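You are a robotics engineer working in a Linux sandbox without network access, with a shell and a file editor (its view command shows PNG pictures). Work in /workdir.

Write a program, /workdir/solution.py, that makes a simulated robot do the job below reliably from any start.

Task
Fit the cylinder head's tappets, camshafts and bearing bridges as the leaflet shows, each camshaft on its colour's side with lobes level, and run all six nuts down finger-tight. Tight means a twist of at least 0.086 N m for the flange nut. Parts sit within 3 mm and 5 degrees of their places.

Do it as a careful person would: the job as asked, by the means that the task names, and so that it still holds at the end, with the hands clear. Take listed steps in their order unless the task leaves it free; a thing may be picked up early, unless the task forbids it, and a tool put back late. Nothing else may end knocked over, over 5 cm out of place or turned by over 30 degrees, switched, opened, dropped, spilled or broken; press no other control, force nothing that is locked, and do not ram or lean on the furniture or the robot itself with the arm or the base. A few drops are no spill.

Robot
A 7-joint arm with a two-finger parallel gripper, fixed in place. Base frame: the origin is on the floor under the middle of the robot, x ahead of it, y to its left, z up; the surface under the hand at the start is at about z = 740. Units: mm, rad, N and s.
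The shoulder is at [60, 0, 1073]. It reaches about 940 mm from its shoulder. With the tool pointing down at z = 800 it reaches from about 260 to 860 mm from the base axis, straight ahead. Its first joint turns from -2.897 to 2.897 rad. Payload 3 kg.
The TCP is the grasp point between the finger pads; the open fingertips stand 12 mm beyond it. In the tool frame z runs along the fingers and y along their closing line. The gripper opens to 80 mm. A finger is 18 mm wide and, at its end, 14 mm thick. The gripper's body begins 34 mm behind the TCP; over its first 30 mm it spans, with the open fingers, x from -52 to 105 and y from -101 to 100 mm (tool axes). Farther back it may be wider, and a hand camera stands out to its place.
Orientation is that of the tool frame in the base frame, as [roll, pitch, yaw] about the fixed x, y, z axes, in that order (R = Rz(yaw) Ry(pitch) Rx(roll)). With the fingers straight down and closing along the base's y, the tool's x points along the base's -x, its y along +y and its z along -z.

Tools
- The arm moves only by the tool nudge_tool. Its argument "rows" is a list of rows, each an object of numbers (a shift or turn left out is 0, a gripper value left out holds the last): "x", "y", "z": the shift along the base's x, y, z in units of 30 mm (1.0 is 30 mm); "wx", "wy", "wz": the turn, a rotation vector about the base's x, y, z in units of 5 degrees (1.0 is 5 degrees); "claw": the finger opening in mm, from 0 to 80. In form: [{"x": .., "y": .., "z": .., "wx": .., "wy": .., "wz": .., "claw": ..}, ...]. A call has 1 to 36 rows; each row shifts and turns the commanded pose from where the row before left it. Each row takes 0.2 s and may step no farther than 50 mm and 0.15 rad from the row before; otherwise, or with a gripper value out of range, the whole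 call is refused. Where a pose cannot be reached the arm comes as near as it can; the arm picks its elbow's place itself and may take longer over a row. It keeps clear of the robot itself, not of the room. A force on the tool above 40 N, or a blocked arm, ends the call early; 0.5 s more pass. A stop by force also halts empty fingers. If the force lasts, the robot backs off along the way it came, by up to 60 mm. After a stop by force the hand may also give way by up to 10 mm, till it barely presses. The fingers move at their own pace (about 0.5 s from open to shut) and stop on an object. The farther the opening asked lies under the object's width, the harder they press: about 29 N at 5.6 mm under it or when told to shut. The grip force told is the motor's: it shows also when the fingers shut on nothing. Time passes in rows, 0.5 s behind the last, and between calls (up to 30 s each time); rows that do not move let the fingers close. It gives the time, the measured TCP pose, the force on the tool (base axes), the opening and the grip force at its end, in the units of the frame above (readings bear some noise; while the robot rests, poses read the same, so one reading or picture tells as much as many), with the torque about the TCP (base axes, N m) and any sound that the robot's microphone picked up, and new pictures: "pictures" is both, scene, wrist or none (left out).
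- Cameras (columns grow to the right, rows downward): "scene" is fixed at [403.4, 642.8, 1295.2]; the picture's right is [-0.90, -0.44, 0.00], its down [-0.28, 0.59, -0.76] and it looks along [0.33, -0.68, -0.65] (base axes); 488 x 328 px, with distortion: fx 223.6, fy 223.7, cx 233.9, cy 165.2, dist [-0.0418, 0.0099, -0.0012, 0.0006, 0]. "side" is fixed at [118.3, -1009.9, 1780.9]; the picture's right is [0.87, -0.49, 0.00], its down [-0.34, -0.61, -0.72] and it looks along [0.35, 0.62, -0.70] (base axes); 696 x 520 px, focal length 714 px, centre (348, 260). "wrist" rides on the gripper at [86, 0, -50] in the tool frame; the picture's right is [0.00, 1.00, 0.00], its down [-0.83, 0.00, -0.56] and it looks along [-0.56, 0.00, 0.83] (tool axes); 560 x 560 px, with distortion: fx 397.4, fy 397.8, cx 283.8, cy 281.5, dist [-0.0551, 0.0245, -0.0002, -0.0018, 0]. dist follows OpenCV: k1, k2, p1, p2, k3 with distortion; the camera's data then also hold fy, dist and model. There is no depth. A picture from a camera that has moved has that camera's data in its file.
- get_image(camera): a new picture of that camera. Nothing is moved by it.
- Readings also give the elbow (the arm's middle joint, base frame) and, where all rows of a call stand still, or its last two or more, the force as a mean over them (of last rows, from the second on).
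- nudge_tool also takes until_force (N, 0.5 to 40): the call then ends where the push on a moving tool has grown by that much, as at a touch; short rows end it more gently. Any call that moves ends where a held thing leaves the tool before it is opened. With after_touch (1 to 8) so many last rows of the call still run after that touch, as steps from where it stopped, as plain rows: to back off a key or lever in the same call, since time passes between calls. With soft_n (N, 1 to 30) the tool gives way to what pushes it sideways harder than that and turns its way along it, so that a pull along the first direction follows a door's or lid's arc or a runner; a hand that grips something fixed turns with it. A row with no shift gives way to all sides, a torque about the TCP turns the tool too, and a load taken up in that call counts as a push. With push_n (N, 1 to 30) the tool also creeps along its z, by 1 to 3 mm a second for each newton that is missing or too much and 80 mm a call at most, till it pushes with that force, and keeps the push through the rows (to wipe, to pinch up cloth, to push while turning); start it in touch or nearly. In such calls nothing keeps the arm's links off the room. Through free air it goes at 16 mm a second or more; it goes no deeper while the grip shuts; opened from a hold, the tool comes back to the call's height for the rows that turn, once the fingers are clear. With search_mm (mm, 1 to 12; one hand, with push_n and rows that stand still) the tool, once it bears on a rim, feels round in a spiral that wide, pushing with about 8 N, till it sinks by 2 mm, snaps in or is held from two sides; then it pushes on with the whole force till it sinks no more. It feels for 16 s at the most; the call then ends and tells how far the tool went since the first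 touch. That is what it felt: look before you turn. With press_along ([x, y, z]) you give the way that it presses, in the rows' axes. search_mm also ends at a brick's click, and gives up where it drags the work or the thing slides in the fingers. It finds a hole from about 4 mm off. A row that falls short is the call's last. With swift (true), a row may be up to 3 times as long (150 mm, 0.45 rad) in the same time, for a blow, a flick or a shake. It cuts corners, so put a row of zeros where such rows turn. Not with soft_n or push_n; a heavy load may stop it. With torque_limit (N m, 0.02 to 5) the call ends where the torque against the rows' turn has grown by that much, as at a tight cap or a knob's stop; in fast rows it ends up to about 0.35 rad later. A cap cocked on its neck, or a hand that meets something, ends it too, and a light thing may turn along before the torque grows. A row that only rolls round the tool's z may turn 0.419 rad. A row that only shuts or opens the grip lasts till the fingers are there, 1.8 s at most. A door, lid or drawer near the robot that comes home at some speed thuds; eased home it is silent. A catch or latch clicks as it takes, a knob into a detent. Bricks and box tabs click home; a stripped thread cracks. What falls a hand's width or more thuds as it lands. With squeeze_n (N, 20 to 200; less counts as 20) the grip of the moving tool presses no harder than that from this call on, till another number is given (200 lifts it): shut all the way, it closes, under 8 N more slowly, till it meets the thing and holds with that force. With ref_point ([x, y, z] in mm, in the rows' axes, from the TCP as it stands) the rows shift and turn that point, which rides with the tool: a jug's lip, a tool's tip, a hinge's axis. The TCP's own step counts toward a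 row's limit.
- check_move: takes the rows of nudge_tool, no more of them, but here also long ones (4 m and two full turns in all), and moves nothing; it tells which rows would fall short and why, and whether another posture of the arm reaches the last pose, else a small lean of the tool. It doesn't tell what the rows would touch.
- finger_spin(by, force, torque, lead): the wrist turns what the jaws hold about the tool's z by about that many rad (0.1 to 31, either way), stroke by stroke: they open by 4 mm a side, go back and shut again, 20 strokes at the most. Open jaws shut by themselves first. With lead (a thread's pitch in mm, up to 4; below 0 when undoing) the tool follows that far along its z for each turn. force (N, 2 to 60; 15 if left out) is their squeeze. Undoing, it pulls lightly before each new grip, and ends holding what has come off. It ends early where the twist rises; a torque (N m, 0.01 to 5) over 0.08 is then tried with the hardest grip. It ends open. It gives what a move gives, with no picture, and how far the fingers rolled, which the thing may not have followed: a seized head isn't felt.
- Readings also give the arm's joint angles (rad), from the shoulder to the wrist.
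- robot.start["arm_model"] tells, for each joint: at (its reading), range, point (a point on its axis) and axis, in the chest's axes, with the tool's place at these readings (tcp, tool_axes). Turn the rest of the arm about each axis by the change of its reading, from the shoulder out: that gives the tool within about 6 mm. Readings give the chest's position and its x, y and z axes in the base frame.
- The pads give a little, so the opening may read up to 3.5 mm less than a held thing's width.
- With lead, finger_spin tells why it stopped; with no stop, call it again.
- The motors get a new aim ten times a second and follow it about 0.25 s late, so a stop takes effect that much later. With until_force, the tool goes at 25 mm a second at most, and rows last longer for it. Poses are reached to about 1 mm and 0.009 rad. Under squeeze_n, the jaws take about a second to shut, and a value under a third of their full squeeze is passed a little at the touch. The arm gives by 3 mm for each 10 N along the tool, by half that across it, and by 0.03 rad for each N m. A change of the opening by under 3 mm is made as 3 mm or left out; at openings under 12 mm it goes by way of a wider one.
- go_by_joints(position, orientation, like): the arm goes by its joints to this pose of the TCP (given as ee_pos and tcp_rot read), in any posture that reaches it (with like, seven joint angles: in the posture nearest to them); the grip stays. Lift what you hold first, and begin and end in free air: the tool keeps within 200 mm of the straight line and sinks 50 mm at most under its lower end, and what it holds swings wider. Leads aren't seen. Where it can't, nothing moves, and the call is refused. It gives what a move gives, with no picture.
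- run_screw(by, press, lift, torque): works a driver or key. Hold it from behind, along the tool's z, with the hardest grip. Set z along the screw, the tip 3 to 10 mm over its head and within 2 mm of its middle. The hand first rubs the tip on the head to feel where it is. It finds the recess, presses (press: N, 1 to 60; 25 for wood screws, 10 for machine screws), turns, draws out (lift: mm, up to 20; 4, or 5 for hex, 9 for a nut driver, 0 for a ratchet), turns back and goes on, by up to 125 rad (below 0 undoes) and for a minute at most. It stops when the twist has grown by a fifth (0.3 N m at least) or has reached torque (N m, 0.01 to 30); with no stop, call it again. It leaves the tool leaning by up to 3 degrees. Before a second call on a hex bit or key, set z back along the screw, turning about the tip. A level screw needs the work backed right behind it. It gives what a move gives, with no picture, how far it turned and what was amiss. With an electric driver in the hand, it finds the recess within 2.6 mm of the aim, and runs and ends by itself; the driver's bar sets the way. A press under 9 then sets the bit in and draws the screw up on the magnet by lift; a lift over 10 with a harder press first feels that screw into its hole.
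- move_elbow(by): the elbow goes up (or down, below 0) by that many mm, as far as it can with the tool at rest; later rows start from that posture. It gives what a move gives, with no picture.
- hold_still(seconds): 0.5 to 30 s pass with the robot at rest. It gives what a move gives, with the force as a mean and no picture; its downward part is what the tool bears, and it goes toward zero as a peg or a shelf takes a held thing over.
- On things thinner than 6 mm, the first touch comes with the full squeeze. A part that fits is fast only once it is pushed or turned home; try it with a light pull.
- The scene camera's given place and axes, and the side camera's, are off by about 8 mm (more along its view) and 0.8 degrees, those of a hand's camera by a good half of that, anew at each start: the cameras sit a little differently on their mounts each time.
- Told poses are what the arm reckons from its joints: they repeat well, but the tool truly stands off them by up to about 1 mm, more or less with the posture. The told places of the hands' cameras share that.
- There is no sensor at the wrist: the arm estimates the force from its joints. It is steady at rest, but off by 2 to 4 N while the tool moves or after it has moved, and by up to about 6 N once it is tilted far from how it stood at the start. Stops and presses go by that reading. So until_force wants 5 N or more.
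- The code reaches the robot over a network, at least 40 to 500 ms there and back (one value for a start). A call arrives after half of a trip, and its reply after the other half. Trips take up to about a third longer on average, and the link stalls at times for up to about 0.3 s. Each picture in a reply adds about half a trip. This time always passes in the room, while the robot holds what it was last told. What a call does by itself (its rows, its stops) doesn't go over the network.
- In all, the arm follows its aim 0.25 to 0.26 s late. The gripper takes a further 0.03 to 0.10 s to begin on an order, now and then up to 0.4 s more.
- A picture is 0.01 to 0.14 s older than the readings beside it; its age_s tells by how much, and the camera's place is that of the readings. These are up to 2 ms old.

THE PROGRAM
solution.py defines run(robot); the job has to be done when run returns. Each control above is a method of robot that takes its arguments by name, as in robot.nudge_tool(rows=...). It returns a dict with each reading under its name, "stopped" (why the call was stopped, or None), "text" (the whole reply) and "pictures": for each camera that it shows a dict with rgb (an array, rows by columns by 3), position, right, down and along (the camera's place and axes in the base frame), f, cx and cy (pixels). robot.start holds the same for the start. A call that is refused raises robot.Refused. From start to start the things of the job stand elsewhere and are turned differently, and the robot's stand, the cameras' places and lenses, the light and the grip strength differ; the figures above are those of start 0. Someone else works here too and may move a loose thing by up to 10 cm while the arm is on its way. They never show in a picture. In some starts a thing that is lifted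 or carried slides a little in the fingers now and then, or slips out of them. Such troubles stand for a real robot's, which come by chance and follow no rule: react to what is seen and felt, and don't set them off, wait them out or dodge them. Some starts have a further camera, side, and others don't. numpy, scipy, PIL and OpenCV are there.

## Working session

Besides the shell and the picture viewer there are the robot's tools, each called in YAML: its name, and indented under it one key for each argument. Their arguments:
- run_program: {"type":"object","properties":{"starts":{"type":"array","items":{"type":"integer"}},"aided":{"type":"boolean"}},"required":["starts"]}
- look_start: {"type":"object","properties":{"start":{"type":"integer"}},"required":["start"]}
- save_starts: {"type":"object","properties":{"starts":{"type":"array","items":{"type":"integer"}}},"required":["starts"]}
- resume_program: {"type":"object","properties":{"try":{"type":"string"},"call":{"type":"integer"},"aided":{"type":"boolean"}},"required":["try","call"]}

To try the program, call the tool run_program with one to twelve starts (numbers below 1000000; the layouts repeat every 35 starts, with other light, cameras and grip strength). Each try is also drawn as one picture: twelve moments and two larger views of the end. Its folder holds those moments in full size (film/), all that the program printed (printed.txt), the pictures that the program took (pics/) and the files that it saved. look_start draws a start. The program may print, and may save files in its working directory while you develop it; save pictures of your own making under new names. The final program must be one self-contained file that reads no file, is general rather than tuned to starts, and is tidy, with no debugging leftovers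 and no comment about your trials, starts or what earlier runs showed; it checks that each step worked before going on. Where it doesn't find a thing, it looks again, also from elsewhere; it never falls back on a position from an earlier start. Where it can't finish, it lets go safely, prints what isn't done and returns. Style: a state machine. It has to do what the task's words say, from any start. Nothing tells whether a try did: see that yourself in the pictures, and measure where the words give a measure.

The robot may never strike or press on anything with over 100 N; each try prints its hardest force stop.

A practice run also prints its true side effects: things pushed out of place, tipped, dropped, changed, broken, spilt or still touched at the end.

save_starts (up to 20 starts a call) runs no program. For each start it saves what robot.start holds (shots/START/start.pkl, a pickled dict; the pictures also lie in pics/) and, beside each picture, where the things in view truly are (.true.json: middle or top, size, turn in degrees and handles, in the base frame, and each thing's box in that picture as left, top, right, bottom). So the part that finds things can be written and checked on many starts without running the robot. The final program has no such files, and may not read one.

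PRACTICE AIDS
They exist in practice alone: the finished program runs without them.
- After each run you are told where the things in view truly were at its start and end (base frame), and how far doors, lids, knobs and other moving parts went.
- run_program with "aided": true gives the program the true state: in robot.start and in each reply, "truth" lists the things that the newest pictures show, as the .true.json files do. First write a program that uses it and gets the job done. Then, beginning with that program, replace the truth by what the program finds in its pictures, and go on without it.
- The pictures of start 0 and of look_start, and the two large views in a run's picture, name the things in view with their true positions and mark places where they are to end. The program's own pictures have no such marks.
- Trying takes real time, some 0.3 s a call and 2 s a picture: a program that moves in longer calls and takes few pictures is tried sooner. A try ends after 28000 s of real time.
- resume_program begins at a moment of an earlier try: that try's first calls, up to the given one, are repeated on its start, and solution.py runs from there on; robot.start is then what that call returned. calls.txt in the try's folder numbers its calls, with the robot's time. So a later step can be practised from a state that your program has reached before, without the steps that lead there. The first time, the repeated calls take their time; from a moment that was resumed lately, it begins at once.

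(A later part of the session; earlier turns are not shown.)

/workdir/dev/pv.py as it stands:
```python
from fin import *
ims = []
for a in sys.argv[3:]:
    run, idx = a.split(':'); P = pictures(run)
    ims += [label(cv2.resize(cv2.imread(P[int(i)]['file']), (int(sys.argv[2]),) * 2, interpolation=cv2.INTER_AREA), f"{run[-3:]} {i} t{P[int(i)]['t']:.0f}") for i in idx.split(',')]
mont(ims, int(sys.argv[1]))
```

View /workdir/pics/a.png

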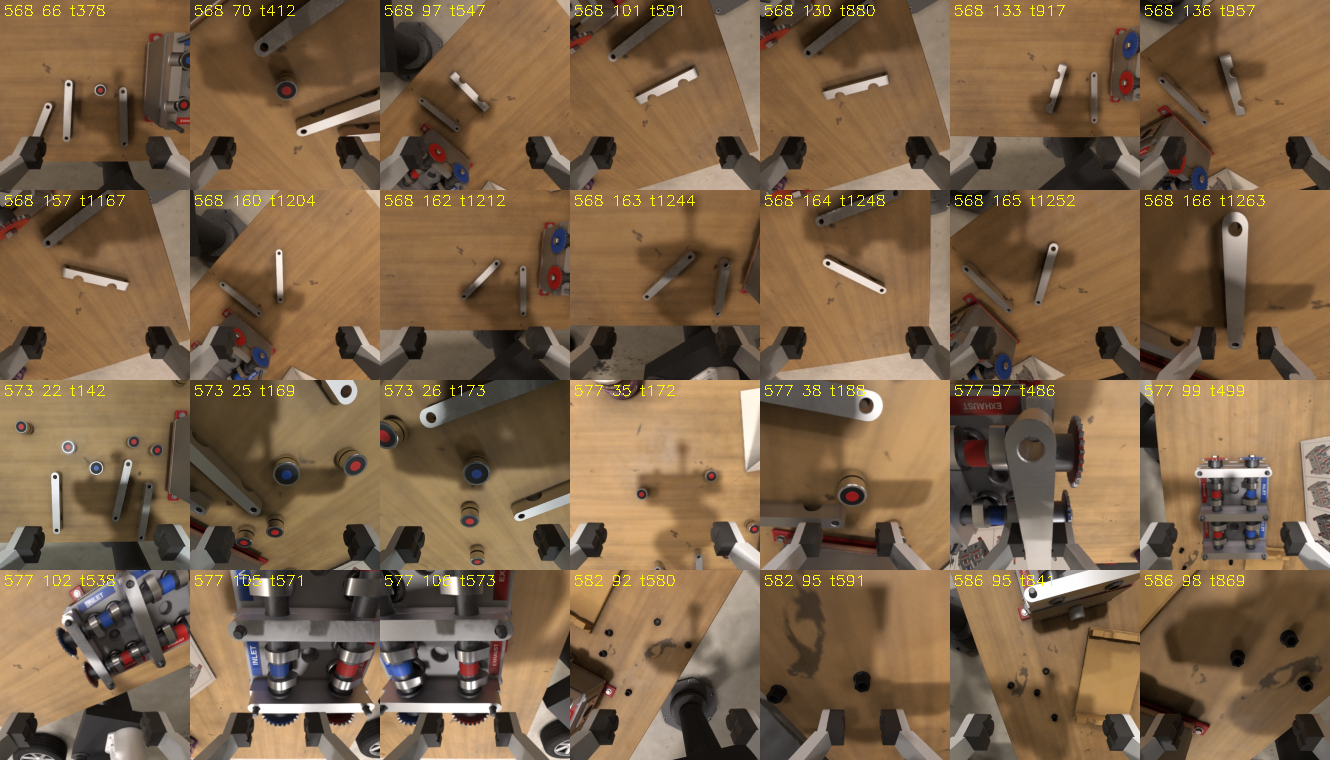

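```bash
cd /workdir && python3 - <<'EOF'
eps = {566: [55], 568: [24, 66, 97, 129, 156], 573: [22], 577: [35, 63, 99], 582: [92], 584: [48, 65, 78, 116], 586: [95]}
for s, ks in eps.items():
    L = [l.split() for l in open(f'runs/047_start{s}/calls.txt') if l.split()[0].isdigit()]
    gi = [i for i, l in enumerate(L) if l[3] == 'get_image']
    for k in ks:
        seq = L[gi[k - 1]:gi[k] + 1]
        print(s, k, ' '.join(f'{b[3][:2]}{float(b[1]) - float(a[1]):.1f}' for a, b in zip(seq, seq[1:])))
EOF
python3 dev/pv.py 7 190 047_start573:20,21 047_start568:64,65 047_start584:48,52,65,69,77,78,82,116,120,123; ls -la solution.py; python3 -m py_compile solution.py && grep -n "open(\|pickle\|#dev\|truth" solution.py | wc -l
```

```text
566 55 nu1.0 nu2.7 nu0.8 nu1.4 nu1.7 nu1.4 nu1.6 ch0.2 nu3.3 ge0.1
568 24 ch0.3 nu1.8 nu1.0 nu2.0 ch0.3 nu2.2 ge0.0
568 66 nu1.0 nu2.6 nu0.9 nu1.4 nu1.0 nu2.2 ch0.2 nu2.0 ge0.0
568 97 nu1.0 nu2.8 nu0.8 nu1.0 nu1.6 nu1.0 nu2.8 ch0.3 nu2.0 ge0.1
568 129 nu1.0 nu3.0 nu1.3 nu1.6 ch0.3 nu1.7 ge0.1
568 156 nu1.0 nu3.3 nu1.0 nu1.7 ch0.3 nu1.7 ge0.1
573 22 nu1.0 nu2.6 nu0.9 nu1.0 nu1.6 nu1.1 nu2.2 ch0.2 nu2.4 ge0.2
577 35 ch0.4 nu2.0 ge0.0
577 63 nu0.9 nu2.8 nu0.8 nu0.9 nu1.4 nu0.9 nu1.6 ch0.2 nu3.2 ge0.1
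577 99 nu1.0 nu1.3 ch0.2 nu3.5 ge0.1
582 92 ch0.6 nu3.9 ge0.1
584 48 ch0.4 nu1.6 nu1.0 nu2.2 ch0.3 nu1.8 ge0.1
584 65 ch0.4 nu1.9 nu1.0 nu0.8 ch0.3 nu3.4 ge0.2
584 78 nu1.1 nu3.4 nu0.8 nu1.5 nu1.7 nu1.0 nu2.3 ch0.2 nu2.0 ge0.2
584 116 nu1.0 nu3.1 nu1.0 nu1.7 ch0.3 nu1.9 ge0.1
586 95 ch0.4 nu1.7 nu1.2 nu1.3 ch0.3 nu4.3 ge0.2
-rw-r--r-- 1 agent agent 106745 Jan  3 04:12 solution.py
0
```

View /workdir/pics/a.png

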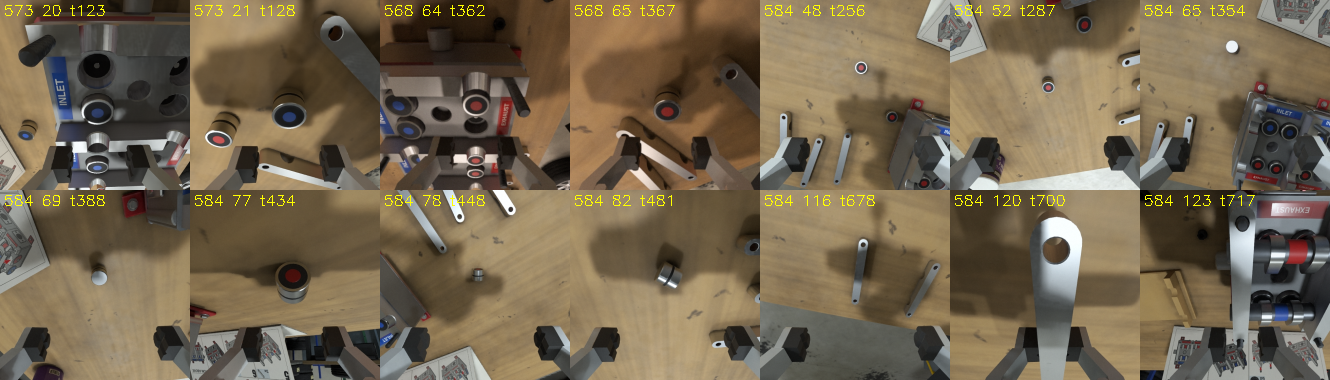

